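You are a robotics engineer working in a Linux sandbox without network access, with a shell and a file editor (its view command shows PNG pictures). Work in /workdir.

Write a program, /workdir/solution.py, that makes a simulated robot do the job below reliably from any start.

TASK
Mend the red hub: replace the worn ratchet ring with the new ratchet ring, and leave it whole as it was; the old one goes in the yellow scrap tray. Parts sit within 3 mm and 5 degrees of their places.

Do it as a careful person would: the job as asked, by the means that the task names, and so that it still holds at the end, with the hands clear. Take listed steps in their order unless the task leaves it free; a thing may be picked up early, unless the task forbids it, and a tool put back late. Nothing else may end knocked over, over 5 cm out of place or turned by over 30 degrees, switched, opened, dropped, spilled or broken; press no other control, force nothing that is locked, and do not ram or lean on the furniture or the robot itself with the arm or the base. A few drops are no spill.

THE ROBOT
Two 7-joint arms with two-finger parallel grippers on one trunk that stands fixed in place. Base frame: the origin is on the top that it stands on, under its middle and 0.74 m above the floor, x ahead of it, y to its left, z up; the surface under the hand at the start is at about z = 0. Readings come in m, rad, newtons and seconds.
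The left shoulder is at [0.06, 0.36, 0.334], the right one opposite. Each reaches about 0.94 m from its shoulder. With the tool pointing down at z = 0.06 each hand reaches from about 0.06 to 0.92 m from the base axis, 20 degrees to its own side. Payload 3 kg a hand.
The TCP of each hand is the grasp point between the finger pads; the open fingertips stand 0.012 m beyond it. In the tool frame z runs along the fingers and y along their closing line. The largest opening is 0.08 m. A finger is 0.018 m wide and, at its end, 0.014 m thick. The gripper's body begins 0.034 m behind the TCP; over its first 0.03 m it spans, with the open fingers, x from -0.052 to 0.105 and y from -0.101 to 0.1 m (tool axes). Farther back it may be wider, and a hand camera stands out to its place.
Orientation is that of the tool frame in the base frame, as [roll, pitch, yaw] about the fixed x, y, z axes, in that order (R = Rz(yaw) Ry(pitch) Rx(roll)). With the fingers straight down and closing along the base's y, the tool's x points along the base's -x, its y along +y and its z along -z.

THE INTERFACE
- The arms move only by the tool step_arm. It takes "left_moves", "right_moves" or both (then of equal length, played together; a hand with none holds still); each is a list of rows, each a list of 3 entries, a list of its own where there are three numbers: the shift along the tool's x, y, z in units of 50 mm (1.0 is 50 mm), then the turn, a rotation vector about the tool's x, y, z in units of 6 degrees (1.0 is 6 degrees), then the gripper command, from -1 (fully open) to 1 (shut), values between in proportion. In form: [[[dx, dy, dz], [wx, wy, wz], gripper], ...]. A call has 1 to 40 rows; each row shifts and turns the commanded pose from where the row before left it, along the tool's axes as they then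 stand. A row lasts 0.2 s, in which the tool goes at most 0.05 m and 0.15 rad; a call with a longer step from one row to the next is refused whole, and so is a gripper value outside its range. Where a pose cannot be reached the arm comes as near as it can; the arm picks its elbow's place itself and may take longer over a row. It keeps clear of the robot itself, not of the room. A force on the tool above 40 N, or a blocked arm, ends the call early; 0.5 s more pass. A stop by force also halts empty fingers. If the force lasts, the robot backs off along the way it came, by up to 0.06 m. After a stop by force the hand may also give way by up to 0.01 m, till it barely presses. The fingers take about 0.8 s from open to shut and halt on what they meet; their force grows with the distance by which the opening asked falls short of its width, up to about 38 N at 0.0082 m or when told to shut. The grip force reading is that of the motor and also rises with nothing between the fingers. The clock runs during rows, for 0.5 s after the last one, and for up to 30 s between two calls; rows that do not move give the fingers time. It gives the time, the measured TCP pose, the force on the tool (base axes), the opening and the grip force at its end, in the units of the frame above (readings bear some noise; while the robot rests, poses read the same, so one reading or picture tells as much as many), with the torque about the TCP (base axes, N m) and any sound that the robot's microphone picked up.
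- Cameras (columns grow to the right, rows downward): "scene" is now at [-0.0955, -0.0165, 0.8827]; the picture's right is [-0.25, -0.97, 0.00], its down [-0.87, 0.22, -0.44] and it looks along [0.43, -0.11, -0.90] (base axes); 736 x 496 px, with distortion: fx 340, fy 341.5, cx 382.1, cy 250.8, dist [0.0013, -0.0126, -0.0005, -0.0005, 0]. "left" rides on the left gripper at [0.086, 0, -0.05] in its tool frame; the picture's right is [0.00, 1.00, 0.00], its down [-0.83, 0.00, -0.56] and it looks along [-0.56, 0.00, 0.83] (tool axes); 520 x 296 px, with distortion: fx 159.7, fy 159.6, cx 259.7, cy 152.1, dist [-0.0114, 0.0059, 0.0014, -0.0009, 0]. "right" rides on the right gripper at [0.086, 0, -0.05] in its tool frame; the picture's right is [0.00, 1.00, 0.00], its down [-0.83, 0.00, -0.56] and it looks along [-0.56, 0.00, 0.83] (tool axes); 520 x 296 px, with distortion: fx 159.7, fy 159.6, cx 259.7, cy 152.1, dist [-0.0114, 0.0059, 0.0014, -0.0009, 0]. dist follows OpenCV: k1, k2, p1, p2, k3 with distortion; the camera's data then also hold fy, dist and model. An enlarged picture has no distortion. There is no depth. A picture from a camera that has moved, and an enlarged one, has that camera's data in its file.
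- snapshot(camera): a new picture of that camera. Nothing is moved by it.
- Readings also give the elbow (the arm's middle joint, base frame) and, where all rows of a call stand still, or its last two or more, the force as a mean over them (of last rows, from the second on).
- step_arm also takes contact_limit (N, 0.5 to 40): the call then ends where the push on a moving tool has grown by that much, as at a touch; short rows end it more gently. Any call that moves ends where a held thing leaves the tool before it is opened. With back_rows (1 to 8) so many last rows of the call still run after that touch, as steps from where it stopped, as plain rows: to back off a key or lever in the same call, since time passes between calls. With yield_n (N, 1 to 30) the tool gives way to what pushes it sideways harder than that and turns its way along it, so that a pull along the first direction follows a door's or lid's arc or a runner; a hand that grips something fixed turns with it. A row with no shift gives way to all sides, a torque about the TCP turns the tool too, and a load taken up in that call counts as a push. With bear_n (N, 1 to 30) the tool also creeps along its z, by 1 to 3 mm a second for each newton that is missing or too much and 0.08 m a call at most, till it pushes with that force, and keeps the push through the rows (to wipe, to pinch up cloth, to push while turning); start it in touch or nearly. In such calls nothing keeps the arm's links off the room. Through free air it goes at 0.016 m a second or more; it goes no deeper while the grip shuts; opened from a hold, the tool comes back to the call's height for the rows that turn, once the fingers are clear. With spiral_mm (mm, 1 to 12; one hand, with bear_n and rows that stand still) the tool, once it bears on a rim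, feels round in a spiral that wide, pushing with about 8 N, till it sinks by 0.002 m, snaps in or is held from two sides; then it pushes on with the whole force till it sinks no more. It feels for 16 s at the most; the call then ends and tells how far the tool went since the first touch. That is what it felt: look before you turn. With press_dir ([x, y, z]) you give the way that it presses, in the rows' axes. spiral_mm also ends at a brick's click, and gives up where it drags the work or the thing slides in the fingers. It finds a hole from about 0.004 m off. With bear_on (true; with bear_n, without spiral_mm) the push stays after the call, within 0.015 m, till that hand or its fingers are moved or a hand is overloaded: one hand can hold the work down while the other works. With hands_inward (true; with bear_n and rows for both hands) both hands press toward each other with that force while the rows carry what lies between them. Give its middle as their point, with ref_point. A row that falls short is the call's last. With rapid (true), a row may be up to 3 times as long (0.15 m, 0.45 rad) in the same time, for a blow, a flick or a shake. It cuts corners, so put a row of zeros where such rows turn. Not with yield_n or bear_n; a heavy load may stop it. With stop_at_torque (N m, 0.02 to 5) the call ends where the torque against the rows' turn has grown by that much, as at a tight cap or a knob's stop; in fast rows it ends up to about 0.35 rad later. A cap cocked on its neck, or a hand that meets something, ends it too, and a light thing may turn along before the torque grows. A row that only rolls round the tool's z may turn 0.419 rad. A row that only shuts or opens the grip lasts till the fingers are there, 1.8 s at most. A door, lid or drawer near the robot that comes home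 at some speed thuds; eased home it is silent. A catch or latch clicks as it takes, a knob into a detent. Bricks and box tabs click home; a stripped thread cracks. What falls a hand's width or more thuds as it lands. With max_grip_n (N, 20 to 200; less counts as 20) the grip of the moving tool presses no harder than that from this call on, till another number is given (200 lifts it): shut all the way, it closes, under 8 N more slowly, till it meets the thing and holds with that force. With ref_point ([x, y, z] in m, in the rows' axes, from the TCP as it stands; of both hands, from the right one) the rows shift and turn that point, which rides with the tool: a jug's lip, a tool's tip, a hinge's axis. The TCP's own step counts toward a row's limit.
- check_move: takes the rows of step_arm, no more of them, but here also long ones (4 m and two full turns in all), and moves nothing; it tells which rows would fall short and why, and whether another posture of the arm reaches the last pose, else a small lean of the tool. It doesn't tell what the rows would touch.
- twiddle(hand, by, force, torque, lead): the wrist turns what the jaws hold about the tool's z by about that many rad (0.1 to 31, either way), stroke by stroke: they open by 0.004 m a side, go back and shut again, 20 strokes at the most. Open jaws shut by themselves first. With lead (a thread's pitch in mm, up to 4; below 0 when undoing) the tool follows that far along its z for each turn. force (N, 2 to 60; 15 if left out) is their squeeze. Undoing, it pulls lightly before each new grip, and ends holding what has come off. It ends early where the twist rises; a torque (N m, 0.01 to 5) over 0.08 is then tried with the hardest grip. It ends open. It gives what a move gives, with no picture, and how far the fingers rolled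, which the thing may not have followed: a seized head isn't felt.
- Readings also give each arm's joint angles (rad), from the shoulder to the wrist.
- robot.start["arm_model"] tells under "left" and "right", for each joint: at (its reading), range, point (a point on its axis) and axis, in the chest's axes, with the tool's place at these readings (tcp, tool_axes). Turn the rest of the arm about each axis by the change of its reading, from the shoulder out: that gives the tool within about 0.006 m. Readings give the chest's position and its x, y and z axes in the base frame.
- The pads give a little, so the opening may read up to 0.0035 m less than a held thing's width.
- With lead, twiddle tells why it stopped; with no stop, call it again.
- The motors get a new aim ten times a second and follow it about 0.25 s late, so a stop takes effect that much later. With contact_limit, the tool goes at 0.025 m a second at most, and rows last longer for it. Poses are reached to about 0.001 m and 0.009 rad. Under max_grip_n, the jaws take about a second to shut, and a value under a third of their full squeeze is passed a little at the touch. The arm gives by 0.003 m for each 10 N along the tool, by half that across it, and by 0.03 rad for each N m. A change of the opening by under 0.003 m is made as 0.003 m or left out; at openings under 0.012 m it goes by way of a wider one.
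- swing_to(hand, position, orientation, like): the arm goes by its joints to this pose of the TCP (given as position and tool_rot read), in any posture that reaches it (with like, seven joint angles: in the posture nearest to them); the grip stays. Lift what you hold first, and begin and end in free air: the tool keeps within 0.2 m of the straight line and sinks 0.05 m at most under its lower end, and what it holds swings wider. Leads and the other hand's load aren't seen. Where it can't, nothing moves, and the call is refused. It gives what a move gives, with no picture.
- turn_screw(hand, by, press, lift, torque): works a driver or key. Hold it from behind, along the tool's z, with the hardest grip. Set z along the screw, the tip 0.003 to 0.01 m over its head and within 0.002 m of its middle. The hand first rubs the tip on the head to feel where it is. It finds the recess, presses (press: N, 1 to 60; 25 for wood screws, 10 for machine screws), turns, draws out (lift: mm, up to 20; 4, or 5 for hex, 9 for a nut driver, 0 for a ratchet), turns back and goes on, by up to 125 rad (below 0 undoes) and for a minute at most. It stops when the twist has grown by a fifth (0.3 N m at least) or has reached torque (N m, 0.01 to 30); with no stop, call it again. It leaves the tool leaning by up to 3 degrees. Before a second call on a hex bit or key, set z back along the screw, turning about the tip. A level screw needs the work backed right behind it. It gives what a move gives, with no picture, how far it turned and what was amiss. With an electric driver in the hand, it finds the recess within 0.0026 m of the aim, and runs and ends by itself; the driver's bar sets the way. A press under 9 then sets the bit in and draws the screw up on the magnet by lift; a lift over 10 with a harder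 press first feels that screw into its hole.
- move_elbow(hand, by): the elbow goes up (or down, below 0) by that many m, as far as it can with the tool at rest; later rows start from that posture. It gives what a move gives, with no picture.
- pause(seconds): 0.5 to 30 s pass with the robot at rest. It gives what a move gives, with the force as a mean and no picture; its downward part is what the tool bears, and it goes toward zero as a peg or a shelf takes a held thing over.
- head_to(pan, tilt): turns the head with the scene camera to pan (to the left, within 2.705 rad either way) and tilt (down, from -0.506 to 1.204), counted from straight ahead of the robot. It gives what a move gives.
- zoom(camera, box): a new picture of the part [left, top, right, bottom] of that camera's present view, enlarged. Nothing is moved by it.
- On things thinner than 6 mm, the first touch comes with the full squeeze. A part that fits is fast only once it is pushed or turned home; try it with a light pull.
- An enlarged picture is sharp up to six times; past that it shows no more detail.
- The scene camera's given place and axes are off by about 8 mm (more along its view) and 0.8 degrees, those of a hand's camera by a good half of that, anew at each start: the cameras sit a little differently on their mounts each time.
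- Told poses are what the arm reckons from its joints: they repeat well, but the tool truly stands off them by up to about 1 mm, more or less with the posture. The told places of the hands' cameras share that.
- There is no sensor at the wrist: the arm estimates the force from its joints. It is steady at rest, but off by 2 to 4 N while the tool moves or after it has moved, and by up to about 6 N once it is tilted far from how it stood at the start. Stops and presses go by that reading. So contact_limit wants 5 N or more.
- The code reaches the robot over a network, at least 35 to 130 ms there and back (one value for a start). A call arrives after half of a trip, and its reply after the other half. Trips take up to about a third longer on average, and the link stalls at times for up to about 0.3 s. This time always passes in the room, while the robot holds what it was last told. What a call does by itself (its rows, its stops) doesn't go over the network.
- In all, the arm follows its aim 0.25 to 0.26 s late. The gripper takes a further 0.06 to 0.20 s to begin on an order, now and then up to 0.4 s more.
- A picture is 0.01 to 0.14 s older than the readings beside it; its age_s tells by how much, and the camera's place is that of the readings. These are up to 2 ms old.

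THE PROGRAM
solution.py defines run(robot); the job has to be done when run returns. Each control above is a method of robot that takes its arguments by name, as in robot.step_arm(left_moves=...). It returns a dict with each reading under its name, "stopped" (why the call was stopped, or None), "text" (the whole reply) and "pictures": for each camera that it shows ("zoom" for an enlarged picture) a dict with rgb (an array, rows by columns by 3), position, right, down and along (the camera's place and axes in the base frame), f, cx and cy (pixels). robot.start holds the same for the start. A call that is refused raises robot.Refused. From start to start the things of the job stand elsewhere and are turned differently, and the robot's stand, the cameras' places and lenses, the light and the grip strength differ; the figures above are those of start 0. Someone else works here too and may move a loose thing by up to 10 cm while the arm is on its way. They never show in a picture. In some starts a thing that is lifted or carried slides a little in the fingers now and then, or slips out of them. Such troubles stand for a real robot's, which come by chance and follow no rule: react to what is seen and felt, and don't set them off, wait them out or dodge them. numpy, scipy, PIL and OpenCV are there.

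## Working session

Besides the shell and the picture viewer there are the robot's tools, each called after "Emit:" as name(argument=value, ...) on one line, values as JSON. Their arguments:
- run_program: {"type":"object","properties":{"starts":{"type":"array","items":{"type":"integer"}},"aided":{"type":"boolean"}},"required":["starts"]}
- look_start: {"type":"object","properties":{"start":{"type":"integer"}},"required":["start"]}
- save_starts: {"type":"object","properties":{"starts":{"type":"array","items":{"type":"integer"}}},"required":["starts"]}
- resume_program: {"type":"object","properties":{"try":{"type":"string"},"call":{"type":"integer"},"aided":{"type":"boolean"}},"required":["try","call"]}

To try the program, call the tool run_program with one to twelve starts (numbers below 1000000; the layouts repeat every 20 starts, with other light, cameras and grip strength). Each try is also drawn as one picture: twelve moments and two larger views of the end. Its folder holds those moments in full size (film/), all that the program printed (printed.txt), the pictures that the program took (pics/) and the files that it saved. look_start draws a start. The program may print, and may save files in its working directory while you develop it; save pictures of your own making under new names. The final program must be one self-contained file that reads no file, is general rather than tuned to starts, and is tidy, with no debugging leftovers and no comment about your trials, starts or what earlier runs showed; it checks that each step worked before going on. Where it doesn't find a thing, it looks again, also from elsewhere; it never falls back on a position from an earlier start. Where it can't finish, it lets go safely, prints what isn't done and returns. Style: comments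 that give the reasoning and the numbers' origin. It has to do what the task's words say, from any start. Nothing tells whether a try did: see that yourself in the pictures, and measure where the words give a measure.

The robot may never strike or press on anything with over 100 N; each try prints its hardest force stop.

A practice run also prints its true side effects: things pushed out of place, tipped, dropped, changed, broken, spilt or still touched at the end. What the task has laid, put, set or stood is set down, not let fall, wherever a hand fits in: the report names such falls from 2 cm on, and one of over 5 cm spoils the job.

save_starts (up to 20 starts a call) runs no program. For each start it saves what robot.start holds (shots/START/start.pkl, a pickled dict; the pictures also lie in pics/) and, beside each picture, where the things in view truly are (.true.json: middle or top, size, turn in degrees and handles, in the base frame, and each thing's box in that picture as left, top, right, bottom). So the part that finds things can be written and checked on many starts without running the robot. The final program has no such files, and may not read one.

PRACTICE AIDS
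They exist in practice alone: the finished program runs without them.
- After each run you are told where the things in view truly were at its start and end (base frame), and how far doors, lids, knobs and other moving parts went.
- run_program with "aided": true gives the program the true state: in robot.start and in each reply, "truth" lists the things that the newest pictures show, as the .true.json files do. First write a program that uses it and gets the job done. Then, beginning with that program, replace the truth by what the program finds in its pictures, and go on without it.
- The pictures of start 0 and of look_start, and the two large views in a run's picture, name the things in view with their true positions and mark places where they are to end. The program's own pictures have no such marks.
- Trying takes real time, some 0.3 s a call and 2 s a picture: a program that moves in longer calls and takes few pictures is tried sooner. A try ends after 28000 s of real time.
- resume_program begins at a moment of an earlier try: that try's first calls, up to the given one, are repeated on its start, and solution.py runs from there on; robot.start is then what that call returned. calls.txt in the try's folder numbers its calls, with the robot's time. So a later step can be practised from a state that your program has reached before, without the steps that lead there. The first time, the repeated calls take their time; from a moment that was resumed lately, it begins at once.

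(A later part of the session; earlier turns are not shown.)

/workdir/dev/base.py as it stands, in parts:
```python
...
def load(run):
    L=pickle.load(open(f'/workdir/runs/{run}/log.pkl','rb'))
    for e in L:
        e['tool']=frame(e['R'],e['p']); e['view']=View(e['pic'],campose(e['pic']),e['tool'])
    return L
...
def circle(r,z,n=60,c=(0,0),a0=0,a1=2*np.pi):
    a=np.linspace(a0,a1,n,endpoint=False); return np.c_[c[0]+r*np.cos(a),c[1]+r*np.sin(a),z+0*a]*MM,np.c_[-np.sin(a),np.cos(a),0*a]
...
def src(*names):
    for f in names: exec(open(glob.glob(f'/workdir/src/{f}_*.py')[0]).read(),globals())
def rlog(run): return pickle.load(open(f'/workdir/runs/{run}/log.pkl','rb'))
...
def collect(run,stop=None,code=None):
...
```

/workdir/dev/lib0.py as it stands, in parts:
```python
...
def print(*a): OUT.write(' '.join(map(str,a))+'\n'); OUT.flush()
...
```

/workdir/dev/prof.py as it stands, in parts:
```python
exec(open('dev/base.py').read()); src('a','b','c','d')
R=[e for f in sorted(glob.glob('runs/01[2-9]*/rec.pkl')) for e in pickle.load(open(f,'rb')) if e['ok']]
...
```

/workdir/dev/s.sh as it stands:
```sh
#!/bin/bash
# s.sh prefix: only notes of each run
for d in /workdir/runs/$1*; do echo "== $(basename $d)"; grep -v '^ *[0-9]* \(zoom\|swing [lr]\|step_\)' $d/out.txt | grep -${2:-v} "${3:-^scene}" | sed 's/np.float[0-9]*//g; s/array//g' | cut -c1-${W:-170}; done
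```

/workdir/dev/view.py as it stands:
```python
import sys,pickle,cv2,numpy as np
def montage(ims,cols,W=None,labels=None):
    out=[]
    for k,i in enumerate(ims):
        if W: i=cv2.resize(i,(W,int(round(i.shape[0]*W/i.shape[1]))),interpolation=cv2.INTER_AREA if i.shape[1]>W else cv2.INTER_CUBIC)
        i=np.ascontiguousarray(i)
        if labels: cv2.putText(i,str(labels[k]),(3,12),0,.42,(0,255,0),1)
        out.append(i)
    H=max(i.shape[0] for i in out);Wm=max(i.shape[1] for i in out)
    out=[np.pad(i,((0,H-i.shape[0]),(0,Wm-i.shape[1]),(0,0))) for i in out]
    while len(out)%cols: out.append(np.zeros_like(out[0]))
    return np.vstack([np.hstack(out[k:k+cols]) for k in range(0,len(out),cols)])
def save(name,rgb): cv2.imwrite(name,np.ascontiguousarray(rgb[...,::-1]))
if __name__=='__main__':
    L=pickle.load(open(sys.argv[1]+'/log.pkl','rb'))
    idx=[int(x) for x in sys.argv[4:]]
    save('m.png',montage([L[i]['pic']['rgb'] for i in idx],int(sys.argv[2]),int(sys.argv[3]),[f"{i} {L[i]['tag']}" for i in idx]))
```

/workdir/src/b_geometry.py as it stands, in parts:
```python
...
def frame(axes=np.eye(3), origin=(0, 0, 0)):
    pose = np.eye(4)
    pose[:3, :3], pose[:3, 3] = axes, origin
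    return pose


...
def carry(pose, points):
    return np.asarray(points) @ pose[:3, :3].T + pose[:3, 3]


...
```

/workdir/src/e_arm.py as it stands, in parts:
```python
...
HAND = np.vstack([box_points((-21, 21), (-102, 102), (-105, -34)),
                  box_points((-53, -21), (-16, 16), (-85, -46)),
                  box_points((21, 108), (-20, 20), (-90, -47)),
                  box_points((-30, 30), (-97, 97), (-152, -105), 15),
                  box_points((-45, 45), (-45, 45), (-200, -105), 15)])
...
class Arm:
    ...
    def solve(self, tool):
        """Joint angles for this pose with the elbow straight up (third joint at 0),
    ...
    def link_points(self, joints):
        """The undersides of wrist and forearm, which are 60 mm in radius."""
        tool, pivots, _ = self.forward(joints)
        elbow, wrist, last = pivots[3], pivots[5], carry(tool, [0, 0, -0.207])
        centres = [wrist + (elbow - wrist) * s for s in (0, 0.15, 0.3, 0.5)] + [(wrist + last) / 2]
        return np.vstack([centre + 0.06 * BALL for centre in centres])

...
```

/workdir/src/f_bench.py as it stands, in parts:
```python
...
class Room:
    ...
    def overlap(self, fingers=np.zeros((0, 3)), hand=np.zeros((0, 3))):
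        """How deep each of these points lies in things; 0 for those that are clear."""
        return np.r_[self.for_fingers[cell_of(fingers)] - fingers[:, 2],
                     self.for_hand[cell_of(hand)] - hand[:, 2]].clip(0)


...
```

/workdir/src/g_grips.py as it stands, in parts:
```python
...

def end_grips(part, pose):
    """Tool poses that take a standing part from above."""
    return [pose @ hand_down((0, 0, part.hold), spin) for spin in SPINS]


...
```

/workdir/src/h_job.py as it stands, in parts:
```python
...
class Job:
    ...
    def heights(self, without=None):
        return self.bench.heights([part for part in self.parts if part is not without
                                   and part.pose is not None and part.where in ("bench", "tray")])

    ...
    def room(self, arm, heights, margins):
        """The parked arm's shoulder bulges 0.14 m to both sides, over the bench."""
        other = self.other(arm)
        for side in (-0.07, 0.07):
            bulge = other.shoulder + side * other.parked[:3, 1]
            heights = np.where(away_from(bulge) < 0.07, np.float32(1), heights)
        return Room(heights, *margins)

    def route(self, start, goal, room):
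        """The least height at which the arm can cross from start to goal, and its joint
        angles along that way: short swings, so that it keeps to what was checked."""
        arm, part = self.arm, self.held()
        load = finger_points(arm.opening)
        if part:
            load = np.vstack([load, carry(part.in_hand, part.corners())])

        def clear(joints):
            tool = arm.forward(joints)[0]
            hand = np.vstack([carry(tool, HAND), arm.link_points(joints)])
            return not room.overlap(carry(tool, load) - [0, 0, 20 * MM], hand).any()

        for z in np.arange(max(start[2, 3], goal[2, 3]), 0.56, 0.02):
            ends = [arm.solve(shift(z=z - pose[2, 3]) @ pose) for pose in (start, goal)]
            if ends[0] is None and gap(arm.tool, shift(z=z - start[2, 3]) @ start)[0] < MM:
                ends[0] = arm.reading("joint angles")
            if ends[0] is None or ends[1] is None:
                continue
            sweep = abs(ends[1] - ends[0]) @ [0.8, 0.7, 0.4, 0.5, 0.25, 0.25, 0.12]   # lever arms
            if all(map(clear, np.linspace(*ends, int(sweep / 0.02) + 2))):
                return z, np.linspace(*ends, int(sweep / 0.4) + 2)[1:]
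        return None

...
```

View /workdir/m.png

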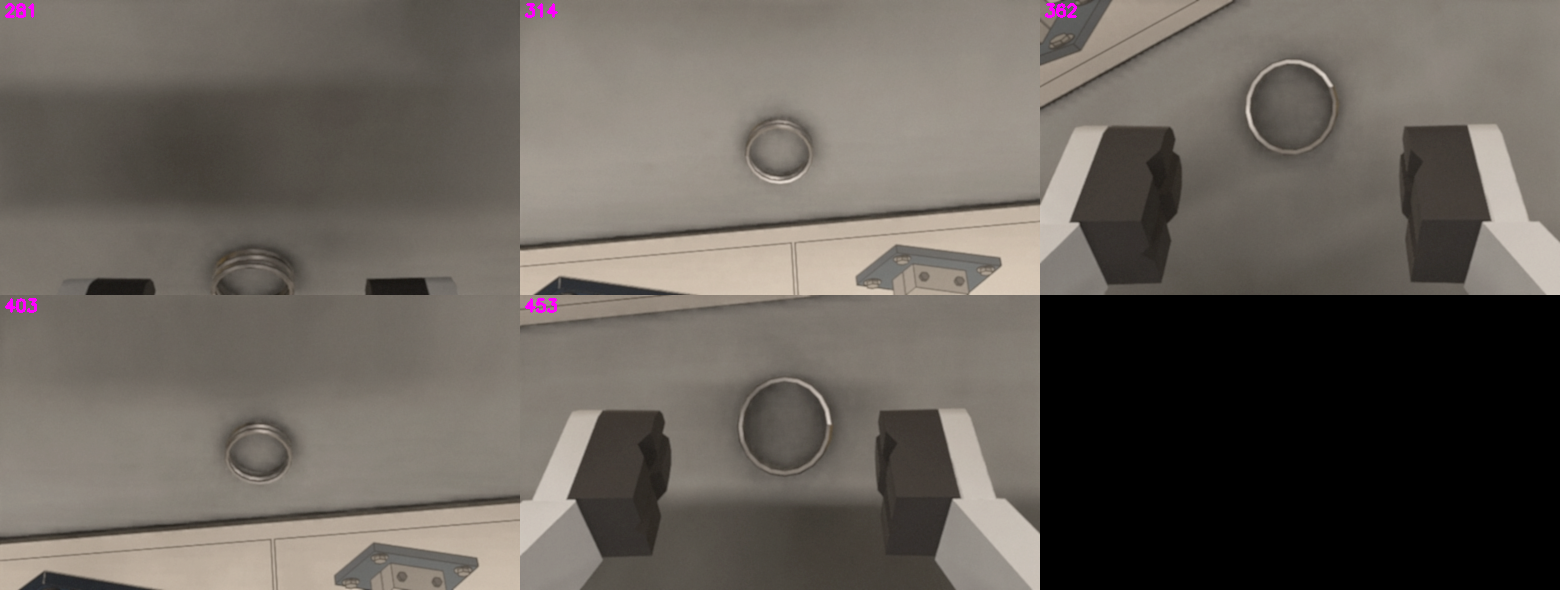

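View /workdir/runs/014_start4/film.png

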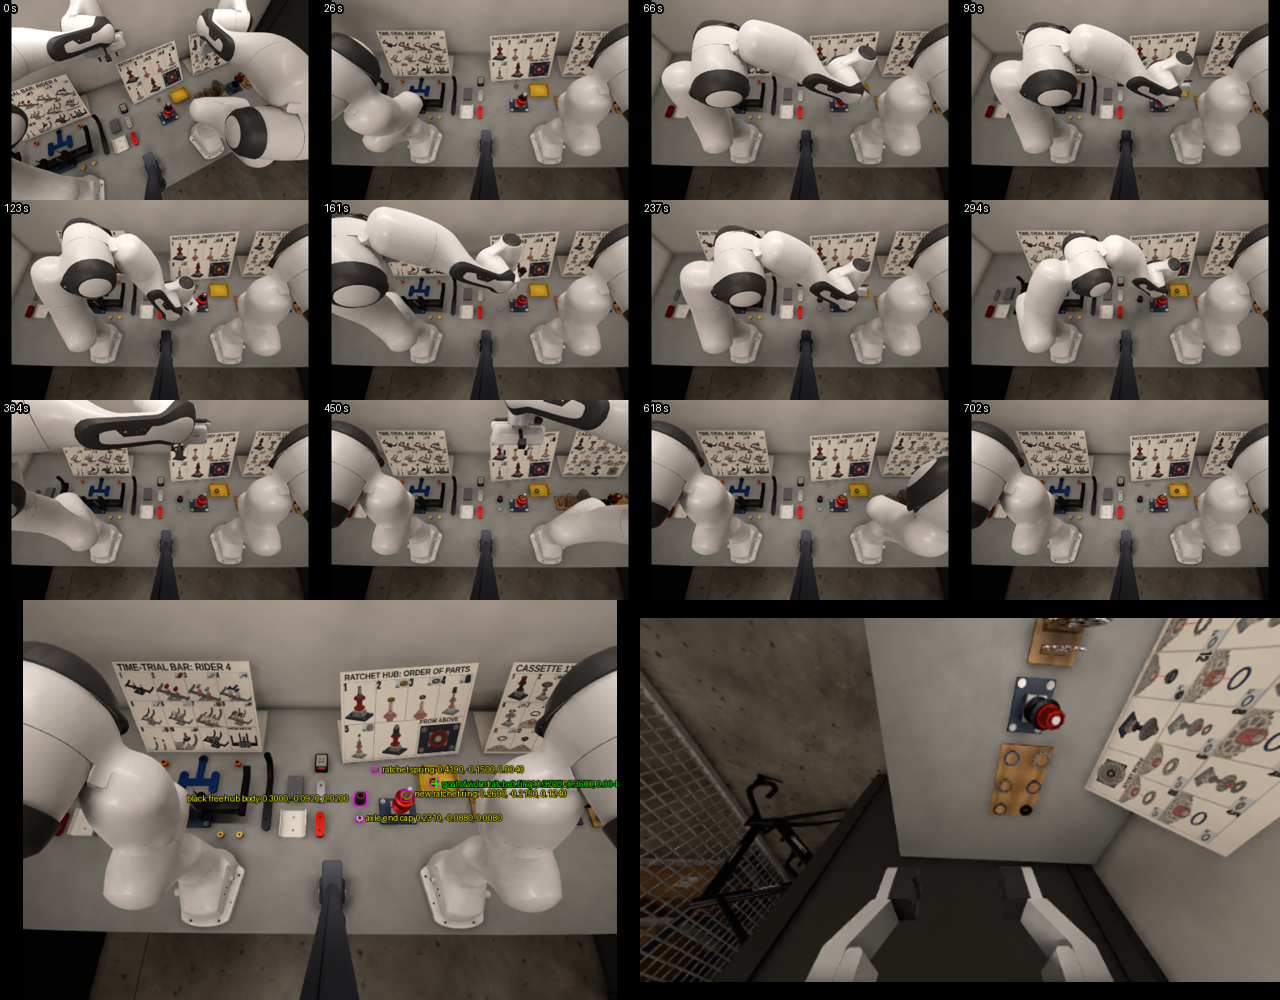

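```bash
cd /workdir && W=150 dev/s.sh 014_start5 | tail -n +8 | head -110; grep -n 'stopped' runs/014_start5/out.txt | cut -c1-200
```

```text
   seat end cap [-0.0959 -0.393   0.307 ]
   shows end cap 0.7224 0.8835 [0.2605 0.0841 0.1597] 0.4347
   grip end cap right [0.2605 0.0841 0.1744] [0. 0.] 0.04558
   free 96 1
   in hand [-0.3482  0.0696 -0.6876] [-0.1423 -0.2645 -0.0001]
   shows end cap 0.6933 0.7219 [ 0.2088 -0.0365  0.0457] 0.2675
   shows end cap 0.7217 0.8897 [ 0.2074 -0.0364 -0.    ] 0.03175
   seat freehub body [-0.212  -0.1551  0.0008]
   shows freehub body 0.7999 0.5774 [0.2603 0.0844 0.1194] 0.3679
   grip freehub body right [0.2603 0.0844 0.1434] [0. 0.] 0.07658
## the part slipped out of the fingers
## looking for the freehub body
   seat freehub body [-0.1785 -0.5747 -0.1375]
   shows freehub body 0.7795 0.5931 [0.2604 0.084  0.1193] 0.1797
   seat freehub body [-0.25   -0.5966 -0.1589]
   shows freehub body 0.7908 0.608 [0.2603 0.0839 0.1193] 0.129
   grip freehub body right [0.2603 0.0839 0.1434] [0. 0.] 0.07658
   free 84 1
   in hand [-0.0231 -0.0742 -0.5823] [0.0157 0.2409 0.0016]
   shows freehub body 0.7508 0.6198 [0.3598 0.1687 0.0463] 0.2604
   shows freehub body 0.8109 0.7378 [ 0.3619  0.1681 -0.0001] 0.09989
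   seat spring [-0.345  0.094  0.022]
   shows spring 0.7635 0.9497 [0.2602 0.0846 0.1284] 0.2244
   grip spring right [0.2602 0.0846 0.1417] [0. 0.] 0.07828
   free 96 1
   in hand [-0.083   0.1005 -0.3694] [-0.0327 -0.3452 -0.0025]
   shows spring 0.7349 0.8044 [0.16   0.0119 0.0458] 0.2253
   shows spring 0.694 0.9915 [0.159  0.0099 0.    ] 0.0279
   seat worn ring [-1.0157 -0.173   0.0646]
   shows worn ring 0.6217 0.8874 [0.2595 0.0844 0.1195] 0.4363
   grip worn ring right [0.2595 0.0844 0.1339] [0. 0.] 0.08608
   free 96 1
   in hand [-1.2689  0.077   0.3079] [-0.0352 -0.2247  0.0003]
   shows worn ring 0.511 0.8443 [ 0.3691 -0.0473  0.0479] 0.2968
   shows worn ring 0.6622 0.773 [ 0.3693 -0.0478  0.0033] 0.07822
   in tray 1
axle 0.7879 [ 0.2606  0.0845 -0.0006] [ 0.0555 -0.0255 -0.0492]
   grip new ring right [ 0.3205 -0.5843  0.0158] [50. 50.] 0.3733
   shows new ring 0.3417 0.4665 [ 0.3221 -0.5844  0.0055] 24.25
   grip new ring right [ 0.3201 -0.5837  0.0158] [50. 50.] 0.3733
   shows new ring 0.3263 0.2463 [ 0.3215 -0.5842  0.0055] 24.25
## the new ring is no longer where it was
## looking for the new ring
likely new ring [(([0.188, 0.052]), (0.3093511)), (([ 0.348, -0.052]), (0.28983483)), (([ 0.388, -0.04 ]), (0.24746786)), (([ 0.384, -0.112]), (0.1210
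   shows new ring 0.8036 0.9731 [ 0.1901  0.0505 -0.0008] 0.6331
   grip new ring left [0.1887 0.0505 0.017 ] [35. 35.] 0.1185
   shows new ring 0.7466 0.76 [0.1895 0.0512 0.    ] 0.04492
   free 25 1
   in hand [ 0.8335  0.0377 -0.7095] [-0.0781  0.5327 -0.0513]
   shows new ring 0.6417 0.7503 [ 0.2565 -0.0929  0.045 ] 0.8122
   shows new ring 0.7628 0.8576 [ 0.2555 -0.0919 -0.0008] 0.01064
   grip new ring right [ 0.2543 -0.0912  0.0162] [35. 35.] 0.045
   shows new ring 0.7441 0.8619 [ 0.2553 -0.0925 -0.0008] 0.04623
   free 24 1
   in hand [ 1.5476  0.0957 -0.7257] [-0.1329  0.1735 -0.0928]
   shows new ring 0.6391 0.7359 [ 0.2565 -0.093   0.0452] 0.6767
   shows new ring 0.7557 0.891 [ 0.2558 -0.0917 -0.0008] 0.02032
   grip new ring right [ 0.2546 -0.091   0.0161] [35. 35.] 0.045
   shows new ring 0.7406 0.8332 [ 0.2555 -0.0918 -0.0008] 0.04349
   free 24 1
   in hand [ 1.4924  0.1466 -0.9683] [-0.0645  0.2718 -0.0461]
   shows new ring 0.6303 0.7077 [ 0.2569 -0.0927  0.0457] 0.3577
   shows new ring 0.7482 0.8682 [ 0.2553 -0.0922 -0.0008] 0.01162
   grip new ring left [ 0.2576 -0.0945  0.0149] [ 15. -15.] 0.045
   shows new ring 0.726 0.9874 [ 0.2565 -0.0922 -0.0008] 0.05009
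   free 96 1
   in hand [ 1.3771 -0.0349 -1.3248] [ 0.2027  0.111  -0.0544]
   shows new ring 0.592 0.9688 [ 0.1836 -0.0992  0.0455] 0.5988
   shows new ring 0.7849 0.9896 [ 0.1848 -0.1007 -0.0007] 0.05372
   grip new ring left [ 0.1848 -0.1007  0.0138] [0.0537 0.    ] 0.045
   shows new ring 0.7404 0.995 [ 0.1845 -0.0998 -0.0007] 0.04685
   free 96 1
   in hand [ 0.8528  0.1106 -1.2605] [-0.0093  0.0649 -0.0001]
   shows new ring 0.5672 0.5123 [0.3671 0.2506 0.0454] 0.06165
   shows new ring 0.7235 0.9933 [ 0.3675  0.2524 -0.0008] 0.03614
   grip new ring right [0.3676 0.2524 0.0137] [0.0361 0.    ] 0.045
   grip new ring left [0.3676 0.2524 0.0137] [0.0361 0.    ] 0.045
   shows new ring 0.7189 0.9776 [ 0.3677  0.2523 -0.0008] 0.08723
   free 96 1
   in hand [ 0.7325  0.057  -1.2887] [ 0.2177  0.1375 -0.0003]
   shows new ring 0.5611 0.5103 [0.3684 0.252  0.0451] 0.2247
   shows new ring 0.7215 0.999 [ 0.3683  0.2522 -0.0008] 0.04301
   grip new ring right [0.3683 0.2522 0.0137] [0.043 0.   ] 0.045
   grip new ring left [0.3683 0.2522 0.0137] [0.043 0.   ] 0.045
   shows new ring 0.7192 0.9964 [ 0.3684  0.2521 -0.0007] 0.04392
   free 96 1
   in hand [1.3208 0.0821 0.7377] [-0.1815 -0.79   -0.0047]
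   shows new ring 0.6049 0.5129 [0.367  0.2514 0.0435] 0.7007
   shows new ring 0.7374 0.9922 [ 0.3677  0.2521 -0.0007] 0.009375
   grip new ring right [0.3677 0.2521 0.0138] [0.0094 0.    ] 0.045
   grip new ring left [0.3677 0.2521 0.0138] [0.0094 0.    ] 0.045
   shows new ring 0.744 0.9985 [ 0.368   0.2522 -0.0007] 0.0106
   free 96 1
   in hand [ 1.2671  0.076  -1.4088] [-0.1743  0.1507  0.0003]
   shows new ring 0.609 0.5142 [0.3676 0.2506 0.0455] 0.2366
   shows new ring 0.7491 0.9931 [ 0.3678  0.2517 -0.0008] 0.02187
   grip new ring right [0.3678 0.2517 0.0137] [0.0219 0.    ] 0.045
   grip new ring left [0.3678 0.2517 0.0137] [0.0219 0.    ] 0.045
   shows new ring 0.7415 0.9857 [ 0.3679  0.2517 -0.0007] 0.03456
   free 96 1
   in hand [ 0.9069  0.1203 -0.9028] [-0.2803 -0.1594 -0.0019]
   shows new ring 0.5793 0.4453 [0.3674 0.2516 0.0453] 0.1465
   shows new ring 0.7397 0.9866 [ 0.368   0.252  -0.0008] 0.02367
   grip new ring right [0.368  0.252  0.0137] [0.0237 0.    ] 0.045
   grip new ring left [0.368  0.252  0.0137] [0.0237 0.    ] 0.045
   shows new ring 0.7433 0.9865 [ 0.3679  0.2518 -0.0007] 0.02633
## the part slipped out of the fingers
## Not done: the new ring did not get to the hub.
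## cpu 34.56 calls 771
129:  128 step_ r 145.2 [0.2074, -0.0368, 0.0143] [0.4, 0.2, -0.5] 0.0213 [1.14, 0.34, -0.0] stopped in row 2 (right hand): the force on the tool changed by as muc
149:  145 step_ r 171.5 [0.2612, 0.0842, 0.1889] [1.2, 0.2, 0.0] 0.0003 [1.08, 0.04, 0.07] stopped in row 7 (right hand): the held thing left the tool; the comma
183:  174 step_ r 213.5 [0.3601, 0.168, 0.0239] [0.5, 1.2, -0.1] 0.0347 [1.05, 0.68, 0.0] stopped in row 3 (right hand): the force on the tool changed by as muc
215:  202 step_ r 253.1 [0.1597, 0.0117, 0.0134] [-0.8, 0.8, 0.0] 0.0245 [1.28, 0.37, 0.02] stopped in row 2 (right hand): the force on the tool changed by as muc
247:  230 step_ r 293.4 [0.3677, -0.0478, 0.0223] [0.7, 0.8, 0.3] 0.0287 [0.75, 0.4, 0.03] stopped in row 3 (right hand): the force on the tool changed by as muc
277:  256 step_ r 354.5 [0.3244, -0.5814, 0.0411] [1.7, 0.9, -2.0] 0.0416 [-0.33, 0.41, -0.08] stopped in row 13 (right hand): the force on the tool changed by as mu
397:  373 step_ l 524.7 [0.2545, -0.0912, 0.017] [2.9, -1.4, 0.7] 0.0287 [1.11, 0.5, 0.05] stopped in row 3 (left hand): the force on the tool changed by as much
442:  416 step_ r 587.4 [0.2544, -0.0904, 0.0168] [-1.3, 2.7, 1.8] 0.0287 [1.16, 0.33, -0.06] stopped in row 2 (right hand): the force on the tool changed by as muc
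471:  443 step_ r 619.8 [0.2541, -0.0915, 0.0159] [-0.2, 2.1, 1.0] 0.0287 [1.11, 0.34, -0.01] stopped in row 2 (right hand): the force on the tool changed by as muc
514:  484 step_ l 680.3 [0.1872, -0.103, 0.0153] [2.6, -0.7, 1.0] 0.029 [1.57, 0.53, -0.36] stopped in row 2 (left hand): the force on the tool changed by as much
547:  515 step_ l 720.3 [0.368, 0.2523, 0.0141] [3.2, 0.3, 1.0] 0.029 [0.34, 0.32, 0.06] stopped in row 4 (left hand): the force on the tool changed by as much
566:  532 swing r 745.3 [0.6453, -0.3537, 0.5122] [-6.6, -0.4, 2.7] 0.0416 [-0.01, 0.1, 0.02] stopped (right hand): the force on the tool passed its limit at 51 N (
600:  566 step_ l 795.6 [0.3684, 0.2518, 0.0143] [4.2, 1.0, 0.0] 0.029 [0.4, 0.32, 0.03] stopped in row 2 (left hand): the force on the tool changed by as much
619:  583 swing r 821.5 [0.6454, -0.3557, 0.5129] [0.2, 1.2, -0.4] 0.0416 [-0.05, 0.09, 0.06] stopped (right hand): the force on the tool passed its limit at 72 N (
654:  618 step_ l 872 [0.3683, 0.2531, 0.0153] [3.1, -1.0, -0.2] 0.0287 [0.28, 0.31, 0.08] stopped in row 3 (left hand): the force on the tool changed by as much
673:  635 swing r 896 [0.6447, -0.3571, 0.5118] [-0.6, 1.1, 0.5] 0.0416 [-0.04, 0.1, 0.04] stopped (right hand): the force on the tool passed its limit at 86 N (
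706:  668 step_ l 943.7 [0.3682, 0.2512, 0.014] [2.2, -0.1, 0.9] 0.029 [0.41, 0.32, 0.02] stopped in row 5 (left hand): the force on the tool changed by as much
725:  685 swing r 970 [0.6445, -0.3529, 0.5126] [-0.6, 0.5, 1.8] 0.0416 [-0.05, 0.1, 0.07] stopped (right hand): the force on the tool passed its limit at 93 N (
759:  719 step_ l 1020 [0.3678, 0.2516, 0.0135] [2.6, -1.8, -0.6] 0.029 [0.33, 0.32, 0.07] stopped in row 3 (left hand): the force on the tool changed by as much
778:  736 swing r 1046 [0.6448, -0.3559, 0.5119] [-1.3, -0.6, -1.4] 0.0416 [-0.04, 0.09, 0.05] stopped (right hand): the force on the tool passed its limit at 52 N (
801:  760 step_ l 1081 [0.3677, 0.2521, 0.0276] [2.5, -0.3, -1.3] 0 [0.4, 0.26, 0.02] stopped in row 7 (left hand): the held thing left the tool; the comman
```

```bash
cd /workdir && W=150 dev/s.sh 014_start8 | tail -12; W=150 dev/s.sh 014_start9 | tail -n +24 | head -30
```

```text
   in hand [-0.237   0.1879  0.0189] [-0.0518 -0.3703  0.0006]
   shows spring 0.7718 0.8897 [ 0.4208 -0.1433  0.0446] 0.3704
   shows spring 0.7782 1 [ 0.4209 -0.1443 -0.    ] 0.007383
   seat worn ring [-0.7779  0.2828  0.1991]
   shows worn ring 0.6441 0.8788 [ 0.3101 -0.2144  0.1205] 0.4707
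   grip worn ring left [ 0.3101 -0.2144  0.1348] [0. 0.] 0.08523
## Not done: there is no place for the worn ring.
   free 96 1
   in hand [-0.6235 -0.0451  0.0301] [-0.0622 -0.4152 -0.0027]
   shows worn ring 0.5083 0.986 [ 0.3808 -0.1044  0.0437] 0.4199
   shows worn ring 0.727 0.9962 [ 0.3808 -0.1041 -0.0007] 0.09825
## cpu 12.63 calls 209
   free 96 1
   in hand [-0.0969  0.2958 -0.0554] [ 0.134  -0.0828  0.0001]
   shows spring 0.7709 0.8548 [ 0.4159 -0.1388  0.0439] 0.2621
   shows spring 0.6797 1 [ 0.4167 -0.1405 -0.    ] 0.09871
   seat worn ring [-0.4617 -0.3682  0.028 ]
   shows worn ring 0.5565 0.8463 [ 0.3091 -0.215   0.1195] 0.3123
   grip worn ring left [ 0.3091 -0.215   0.134 ] [0. 0.] 0.08602
   free 96 1
   in hand [-0.5421  0.1747  0.4577] [ 0.0017 -0.2365  0.0004]
   shows worn ring 0.4696 0.964 [ 0.3547 -0.0922  0.0441] 0.2668
   shows worn ring 0.722 0.9917 [ 0.3563 -0.0921 -0.0007] 0.04515
   grip worn ring right [ 0.3563 -0.0921  0.0138] [0.0452 0.    ] 0.045
   shows worn ring 0.7568 0.9915 [ 0.3567 -0.0928 -0.0007] 0.09672
   free 96 1
   in hand [ 0.8212 -0.0458 -0.9676] [ 0.3    -0.0934  0.0026]
   shows worn ring 0.4652 0.9787 [ 0.3573 -0.0915  0.0448] 0.1613
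   shows worn ring 0.7576 1 [ 0.356  -0.0918 -0.0008] 0.0924
   grip worn ring left [ 0.356  -0.0918  0.0137] [0.0924 0.    ] 0.045
   shows worn ring 0.718 0.9822 [ 0.3554 -0.0908 -0.0007] 0.1181
   free 96 1
   in hand [ 0.5985  0.0049 -0.5723] [ 0.2404 -0.0316  0.0015]
   shows worn ring 0.4378 0.9307 [ 0.3558 -0.0923  0.0453] 0.3256
   shows worn ring 0.7105 0.973 [ 0.3562 -0.0918 -0.0008] 0.03819
   grip worn ring right [ 0.3562 -0.0918  0.0137] [0.0382 0.    ] 0.045
   shows worn ring 0.7496 0.9933 [ 0.3564 -0.0931 -0.0007] 0.1199
   free 96 1
   in hand [ 0.4847 -0.0143 -0.5088] [ 0.3064 -0.4581  0.002 ]
   shows worn ring 0.4591 0.9918 [ 0.4074 -0.3757  0.0486] 0.4834
   shows worn ring 0.6649 0.8648 [ 0.4079 -0.3758  0.0033] 0.04486
   in tray 1
```

```bash
cd /workdir && W=260 dev/s.sh 014_start5 | head -8; cat > dev/map.py <<'E'
# map.py RUN [stop]: heights and where each arm can take a ring upright
import sys
exec(open('dev/base.py').read())
def draw_map(job,g,feas=True,k=4):
    H=job.heights(); P=g['PLACES']
    x0,x1,y0,y1=25,205,40,360
    im=cv2.applyColorMap(np.clip(255*(H/.33)**.5,0,255).astype('uint8'),cv2.COLORMAP_TURBO)[...,::-1].copy()
    im[H==0]=235
    im=cv2.resize(im,None,fx=k,fy=k,interpolation=cv2.INTER_NEAREST)
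    def px(p): c=(np.array(p[:2])-g['CORNER'])/g['CELL']; return int((c[1]+.5)*k),int((c[0]+.5)*k)
    if feas:
        hub=job.bench.hub[:2,3]
        for n,arm in enumerate(sorted(job.arms,key=lambda a:a.side)):
            rooms=[job.room(arm,H,m) for m in (g['ROOMY'],g['TIGHT'])]
            for p in g['grid'](np.arange(.1,.55,.025),np.arange(hub[1]-.3,hub[1]+.3,.025)):
                if H[g['cell_of'](p)]>.01: continue
                res=0
                for t in g['end_grips'](job.new,g['shift'](*p))[::1]:
                    f,h=g['carry'](t,g['finger_points'](.042)),g['carry'](t,g['HAND'])
                    if rooms[1].overlap(f,h).any(): continue
                    j=arm.solve(t)
                    if j is None: continue
                    for q,r in enumerate(rooms):
                        if not r.overlap(f,h).any() and not r.overlap(hand=arm.link_points(j)).any(): res=max(res,2-q)
                    if res==2: break
                u,v=px(p)
                if res: cv2.circle(im,(u+(5 if n==0 else -5),v),4,[(0,150,0),(200,0,200)][n],-1 if res==2 else 1)
    im=im[x0*k:x1*k,y0*k:y1*k][::-1,::-1].copy()
    for x in np.arange(0,.75,.1): cv2.putText(im,'%.1f'%x,(2,im.shape[0]-(px([x,0])[1]-x0*k)),0,.4,(255,255,255),1)
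    for y in np.arange(-.6,.65,.1): cv2.putText(im,'%.1f'%y,(im.shape[1]-(px([0,y])[0]-y0*k)-10,12),0,.4,(255,255,255),1)
    return im
if __name__=='__main__':
    ims=[]
    for a in sys.argv[1:]:
        r,_,st=a.partition(':'); rec,job,g=collect(r,int(st) if st else None)
        ims.append(draw_map(job,g)); print(r,job.bench.hub[:3,3],job.arms[0].side)
    cv2.imwrite('m.png',np.vstack(ims)[...,::-1])
E
time python3 dev/map.py 014_start5:420 014_start8:186
```

```text
== 014_start5
survey hub 0.5748 [0.26  0.084]
whole hub 0.7723 [ 0.2606  0.0845 -0.0006] [ -2.2308   3.6718   7.9898 -11.2345   5.3483  -5.5891] [-3.8492  3.5995 -5.485 ]
likely new ring [(([ 0.272, -0.628]), (0.6430606)), (([ 0.336, -0.56 ]), (0.58452034)), (([ 0.168, -0.008]), (0.53347725)), (([ 0.336, -0.012]), (0.5024159)), (([ 0.336, -0.116]), (0.4444127)), (([ 0.408, -0.012]), (0.4271455))]
ring [(([ 0.168, -0.008]), (0.9280952246337328)), (([ 0.324, -0.604]), (0.38735602924263196)), (([0.176, 0.596]), (0.3702678461266678)), (([ 0.336, -0.56 ]), (0.32582594466497805))]
   shows new ring 0.1265 0 [ 0.1896 -0.0261  0.0103] 47.12
   shows new ring 0.3907 0.8196 [ 0.3182 -0.5875  0.0055] 24.26
   seat end cap [-0.0959 -0.393   0.307 ]
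014_start5 [ 0.26  0.08 -0.  ] right
014_start8 [ 0.31 -0.21  0.  ] left
real	0m37.789s
user	0m37.920s
sys	0m0.651s
```

View /workdir/m.png

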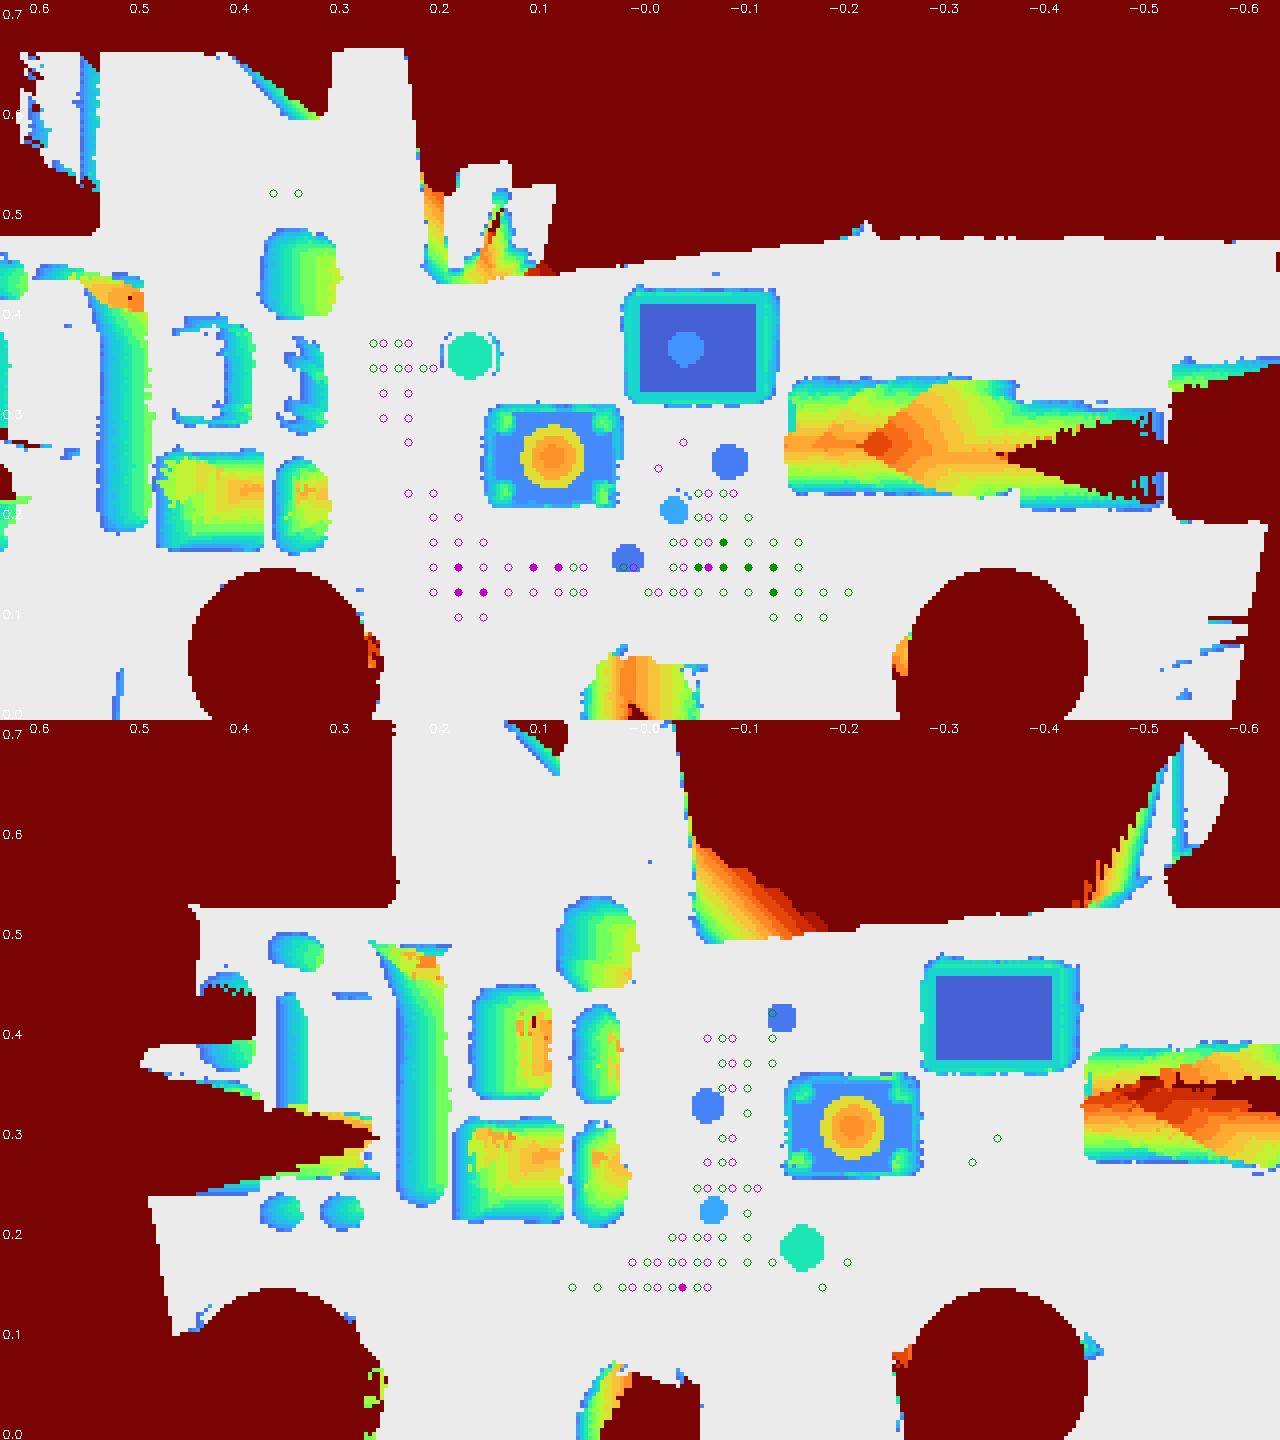

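```bash
cd /workdir && cat > /tmp/a.py <<'E'
exec(open('dev/base.py').read())
src('a','d','e','f','g')
L=rlog('014_start5')
for i in (532,583,635,685,736):
    o=L[i][2]; T=frame(Rotation.from_euler('xyz',o['right_tool_rot']).as_matrix(),o['right_position'])
    P=carry(T,HAND); print(i,P[P[:,0].argmax()]*1000,o['stopped'][:150])
import json
for s in range(20):
    t=json.load(open(glob.glob(f'shots/{s}/pics/*scene.true.json')[0])) if glob.glob(f'shots/{s}/pics/*scene.true.json') else json.load(open(glob.glob(f'shots/{s}/*scene*.true.json')[0]))
    if s==0: print(str(t)[:700])
    st=pickle.load(open(f'shots/{s}/start.pkl','rb'))
    th=t if isinstance(t,list) else t.get('things',t)
    print(s,[(x['name'][:8],np.round(x.get('middle',x.get('top')),3).tolist()) for x in th if 'new' in x['name'] or 'cap' in x['name'] or 'tray' in x['name']],np.round(st['left_position'],2),np.round(st['right_position'],2))
E
python3 /tmp/a.py
```

```text
532 [ 701.53 -384.57  712.04] stopped (right hand): the force on the tool passed its limit at 51 N (the readings are from after the stop); the commanded pose is now the measured on
583 [ 700.59 -357.19  559.08] stopped (right hand): the force on the tool passed its limit at 72 N (the readings are from after the stop); the commanded pose is now the measured on
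635 [ 701.52 -389.8   711.18] stopped (right hand): the force on the tool passed its limit at 86 N (the readings are from after the stop); the commanded pose is now the measured on
685 [ 701.77 -385.09  711.93] stopped (right hand): the force on the tool passed its limit at 93 N (the readings are from after the stop); the commanded pose is now the measured on
736 [ 700.32 -388.04  711.74] stopped (right hand): the force on the tool passed its limit at 52 N (the readings are from after the stop); the commanded pose is now the measured on
{'time_s': 0.0, 'things': [{'name': 'new ratchet ring', 'centre': [0.217, -0.186, 0.005], 'size': [0.03, 0.03, 0.009], 'yaw': -24.0, 'tilt': 0, 'foot_top_z': [0.0, 0.009], 'box': [403, 272, 414, 283]}, {'name': 'black freehub body', 'centre': [0.31, -0.165, 0.14], 'size': [0.04, 0.04, 0.04], 'yaw': -90.0, 'tilt': 0, 'foot_top_z': [0.12, 0.16], 'box': [386, 218, 401, 238]}, {'name': 'axle end cap', 'centre': [0.31, -0.165, 0.168], 'size': [0.022, 0.022, 0.016], 'yaw': -90.0, 'tilt': 0, 'foot_top_z': [0.16, 0.176], 'box': [390, 216, 399, 226]}, {'name': 'scrap', 'top': [0.42, -0.31, 0.004], 'size': [0.124, 0.094], 'yaw': -90.0}, {'name': 'sprocket cluster', 'centre': [0.33, -0.556, 0.072], 'siTraceback (most recent call last):
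  File "/tmp/a.py", line 13, in <module>
    print(s,[(x['name'][:8],np.round(x.get('middle',x.get('top')),3).tolist()) for x in th if 'new' in x['name'] or 'cap' in x['name'] or 'tray' in x['name']],np.round(st['left_position'],2),np.round(st['right_position'],2))
                            ~~~~~~~~^^^^^^^^^^^^^^^^^^^^^^^^^^^^^^^^
    return _wrapfunc(a, 'round', decimals=decimals, out=out)
    return _wrapit(obj, method, *args, **kwds)
    result = getattr(arr, method)(*args, **kwds)
TypeError: unsupported operand type(s) for *: 'NoneType' and 'float'
```

```bash
cd /workdir && cat > /tmp/a.py <<'E'
exec(open('dev/base.py').read())
import json
for s in range(20):
    th={}
    for f in glob.glob(f'shots/{s}/**/*.true.json',recursive=True):
        for x in json.load(open(f))['things']: th[x['name']]=x
    st=pickle.load(open(f'shots/{s}/start.pkl','rb'))
    if s==0:
        for n,x in th.items(): print(n,x.get('centre',x.get('top')),x['size'],x.get('foot_top_z'))
    c=lambda n: th[n].get('centre',th[n].get('top'))[:2] if n in th else None
    print(s,c('axle end cap'),c('new ratchet ring'),c('scrap'),np.round(st['left_position'],2),np.round(st['right_position'],2))
E
python3 /tmp/a.py
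```

```text
new ratchet ring [0.217, -0.186, 0.005] [0.03, 0.03, 0.009] [0.0, 0.009]
black freehub body [0.31, -0.165, 0.14] [0.04, 0.04, 0.04] [0.12, 0.16]
axle end cap [0.31, -0.165, 0.168] [0.022, 0.022, 0.016] [0.16, 0.176]
scrap [0.42, -0.31, 0.004] [0.124, 0.094] None
sprocket cluster [0.33, -0.556, 0.072] [0.124, 0.122, 0.01] [0.01, 0.134]
twenty-one-tooth sprocket [0.332, -0.475, 0.054] [0.088, 0.086, 0.002] [0.008, 0.1]
nineteen-tooth sprocket [0.332, -0.595, 0.05] [0.08, 0.078, 0.002] [0.008, 0.091]
fifteen-tooth sprocket [0.33, -0.514, 0.042] [0.063, 0.063, 0.004] [0.01, 0.074]
seventeen-tooth sprocket [0.331, -0.435, 0.046] [0.072, 0.07, 0.002] [0.009, 0.083]
sprocket holder [0.33, -0.515, 0.019] [0.21, 0.1, 0.038] [0.0, 0.038]
hub service leaflet [0.611, -0.221, 0.133] [0.42, 0.193, 0.265] [0.0, 0.265]
cassette leaflet [0.634, -0.705, 0.133] [0.42, 0.193, 0.265] [0.0, 0.265]
yellow scrap tray [0.42, -0.31, 0.015] [0.13, 0.1, 0.03] [0.0, 0.03]
0 [0.31, -0.165] [0.217, -0.186] [0.42, -0.31] [ 0.48 -0.08  0.43] [ 0.41 -0.53  0.37]
1 [0.26, -0.215] [0.362, -0.123] [0.37, -0.36] [ 0.48 -0.08  0.4 ] [ 0.39 -0.42  0.38]
2 [0.31, 0.035] [0.433, 0.129] [0.42, -0.11] [0.56 0.29 0.43] [ 0.53 -0.2   0.43]
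3 [0.31, -0.215] [0.218, -0.089] [0.42, -0.36] [ 0.54 -0.04  0.45] [ 0.4  -0.51  0.44]
4 [0.26, -0.215] [0.403, -0.209] [0.37, -0.36] [ 0.55 -0.    0.37] [ 0.32 -0.49  0.38]
5 [0.26, 0.085] [0.168, -0.006] [0.37, -0.06] [0.54 0.23 0.42] [ 0.47 -0.11  0.42]
6 [0.31, -0.215] [0.161, -0.097] [0.42, -0.36] [ 0.48 -0.02  0.45] [ 0.29 -0.43  0.41]
7 [0.31, 0.035] [0.4, 0.105] [0.42, -0.11] [0.48 0.18 0.37] [ 0.6  -0.21  0.41]
8 [0.31, -0.215] [0.331, -0.07] [0.42, -0.36] [0.54 0.   0.42] [ 0.36 -0.45  0.36]
9 [0.31, -0.215] [0.2, -0.145] [0.42, -0.36] [ 0.48 -0.04  0.43] [ 0.34 -0.47  0.36]
10 [0.31, -0.115] [0.189, -0.042] [0.42, -0.26] [ 0.48 -0.02  0.4 ] [ 0.46 -0.51  0.36]
11 [0.31, 0.035] [0.26, -0.046] [0.42, -0.11] [0.64 0.18 0.41] [ 0.59 -0.33  0.38]
12 [0.31, -0.115] [0.352, -0.008] [0.42, -0.26] [0.63 0.03 0.4 ] [ 0.39 -0.41  0.41]
13 [0.31, -0.215] [0.21, -0.234] [0.42, -0.36] [ 0.41 -0.05  0.46] [ 0.3  -0.47  0.46]
14 [0.31, -0.115] [0.374, -0.043] [0.42, -0.26] [ 0.58 -0.    0.42] [ 0.45 -0.42  0.46]
15 [0.31, -0.265] [0.222, -0.273] [0.42, -0.41] [ 0.48 -0.01  0.43] [ 0.39 -0.55  0.44]
16 [0.31, -0.165] [0.19, -0.135] [0.42, -0.31] [ 0.48 -0.09  0.37] [ 0.4  -0.42  0.38]
17 [0.31, -0.265] [0.205, -0.152] [0.42, -0.41] [ 0.56 -0.04  0.45] [ 0.36 -0.38  0.37]
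18 [0.31, 0.035] [0.142, 0.15] [0.42, -0.11] [0.59 0.34 0.39] [ 0.51 -0.21  0.38]
19 [0.26, -0.015] [0.264, 0.143] [0.37, -0.16] [0.61 0.24 0.4 ] [ 0.51 -0.29  0.45]
```

```bash
cd /workdir && cat > /tmp/a.py <<'E'
exec(open('dev/base.py').read())
L=rlog('014_start4')
print(L[0][2]['arm_model']['right']['range'])
for i in (419,420,423,424,425,426,427):
    o=L[i][2]; print(i,L[i][0],o['right_joint angles'],o['right_tool_rot'],o['right_elbow'],o['stopped'])
# largest third joint in all runs, and the fourth there
for r in sorted(glob.glob('runs/01[234]*')):
    L=rlog(r[5:]); out=[]
    for s in('left','right'):
        J=np.array([o[s+'_joint angles'] for n,k,o in L if n=='step_arm' and s+'_moves' in k and not isinstance(o,str)])
        if len(J): out.append((s[0],J[abs(J[:,2]).argmax()].round(2).tolist(),'max j4',J[:,3].max()))
    print(r[5:],*out)
E
python3 /tmp/a.py
```

```text
[[-2.86234, 2.86234], [-1.72788, 1.72788], [-2.86234, 2.86234], [0.10472, 3.03687], [-2.86234, 2.86234], [-0.57596, 3.12414], [-3.64774, 2.07694]]Traceback (most recent call last):
  File "/tmp/a.py", line 5, in <module>
    o=L[i][2]; print(i,L[i][0],o['right_joint angles'],o['right_tool_rot'],o['right_elbow'],o['stopped'])
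                               ~^^^^^^^^^^^^^^^^^^^^^^
KeyError: 'right_joint angles'
```

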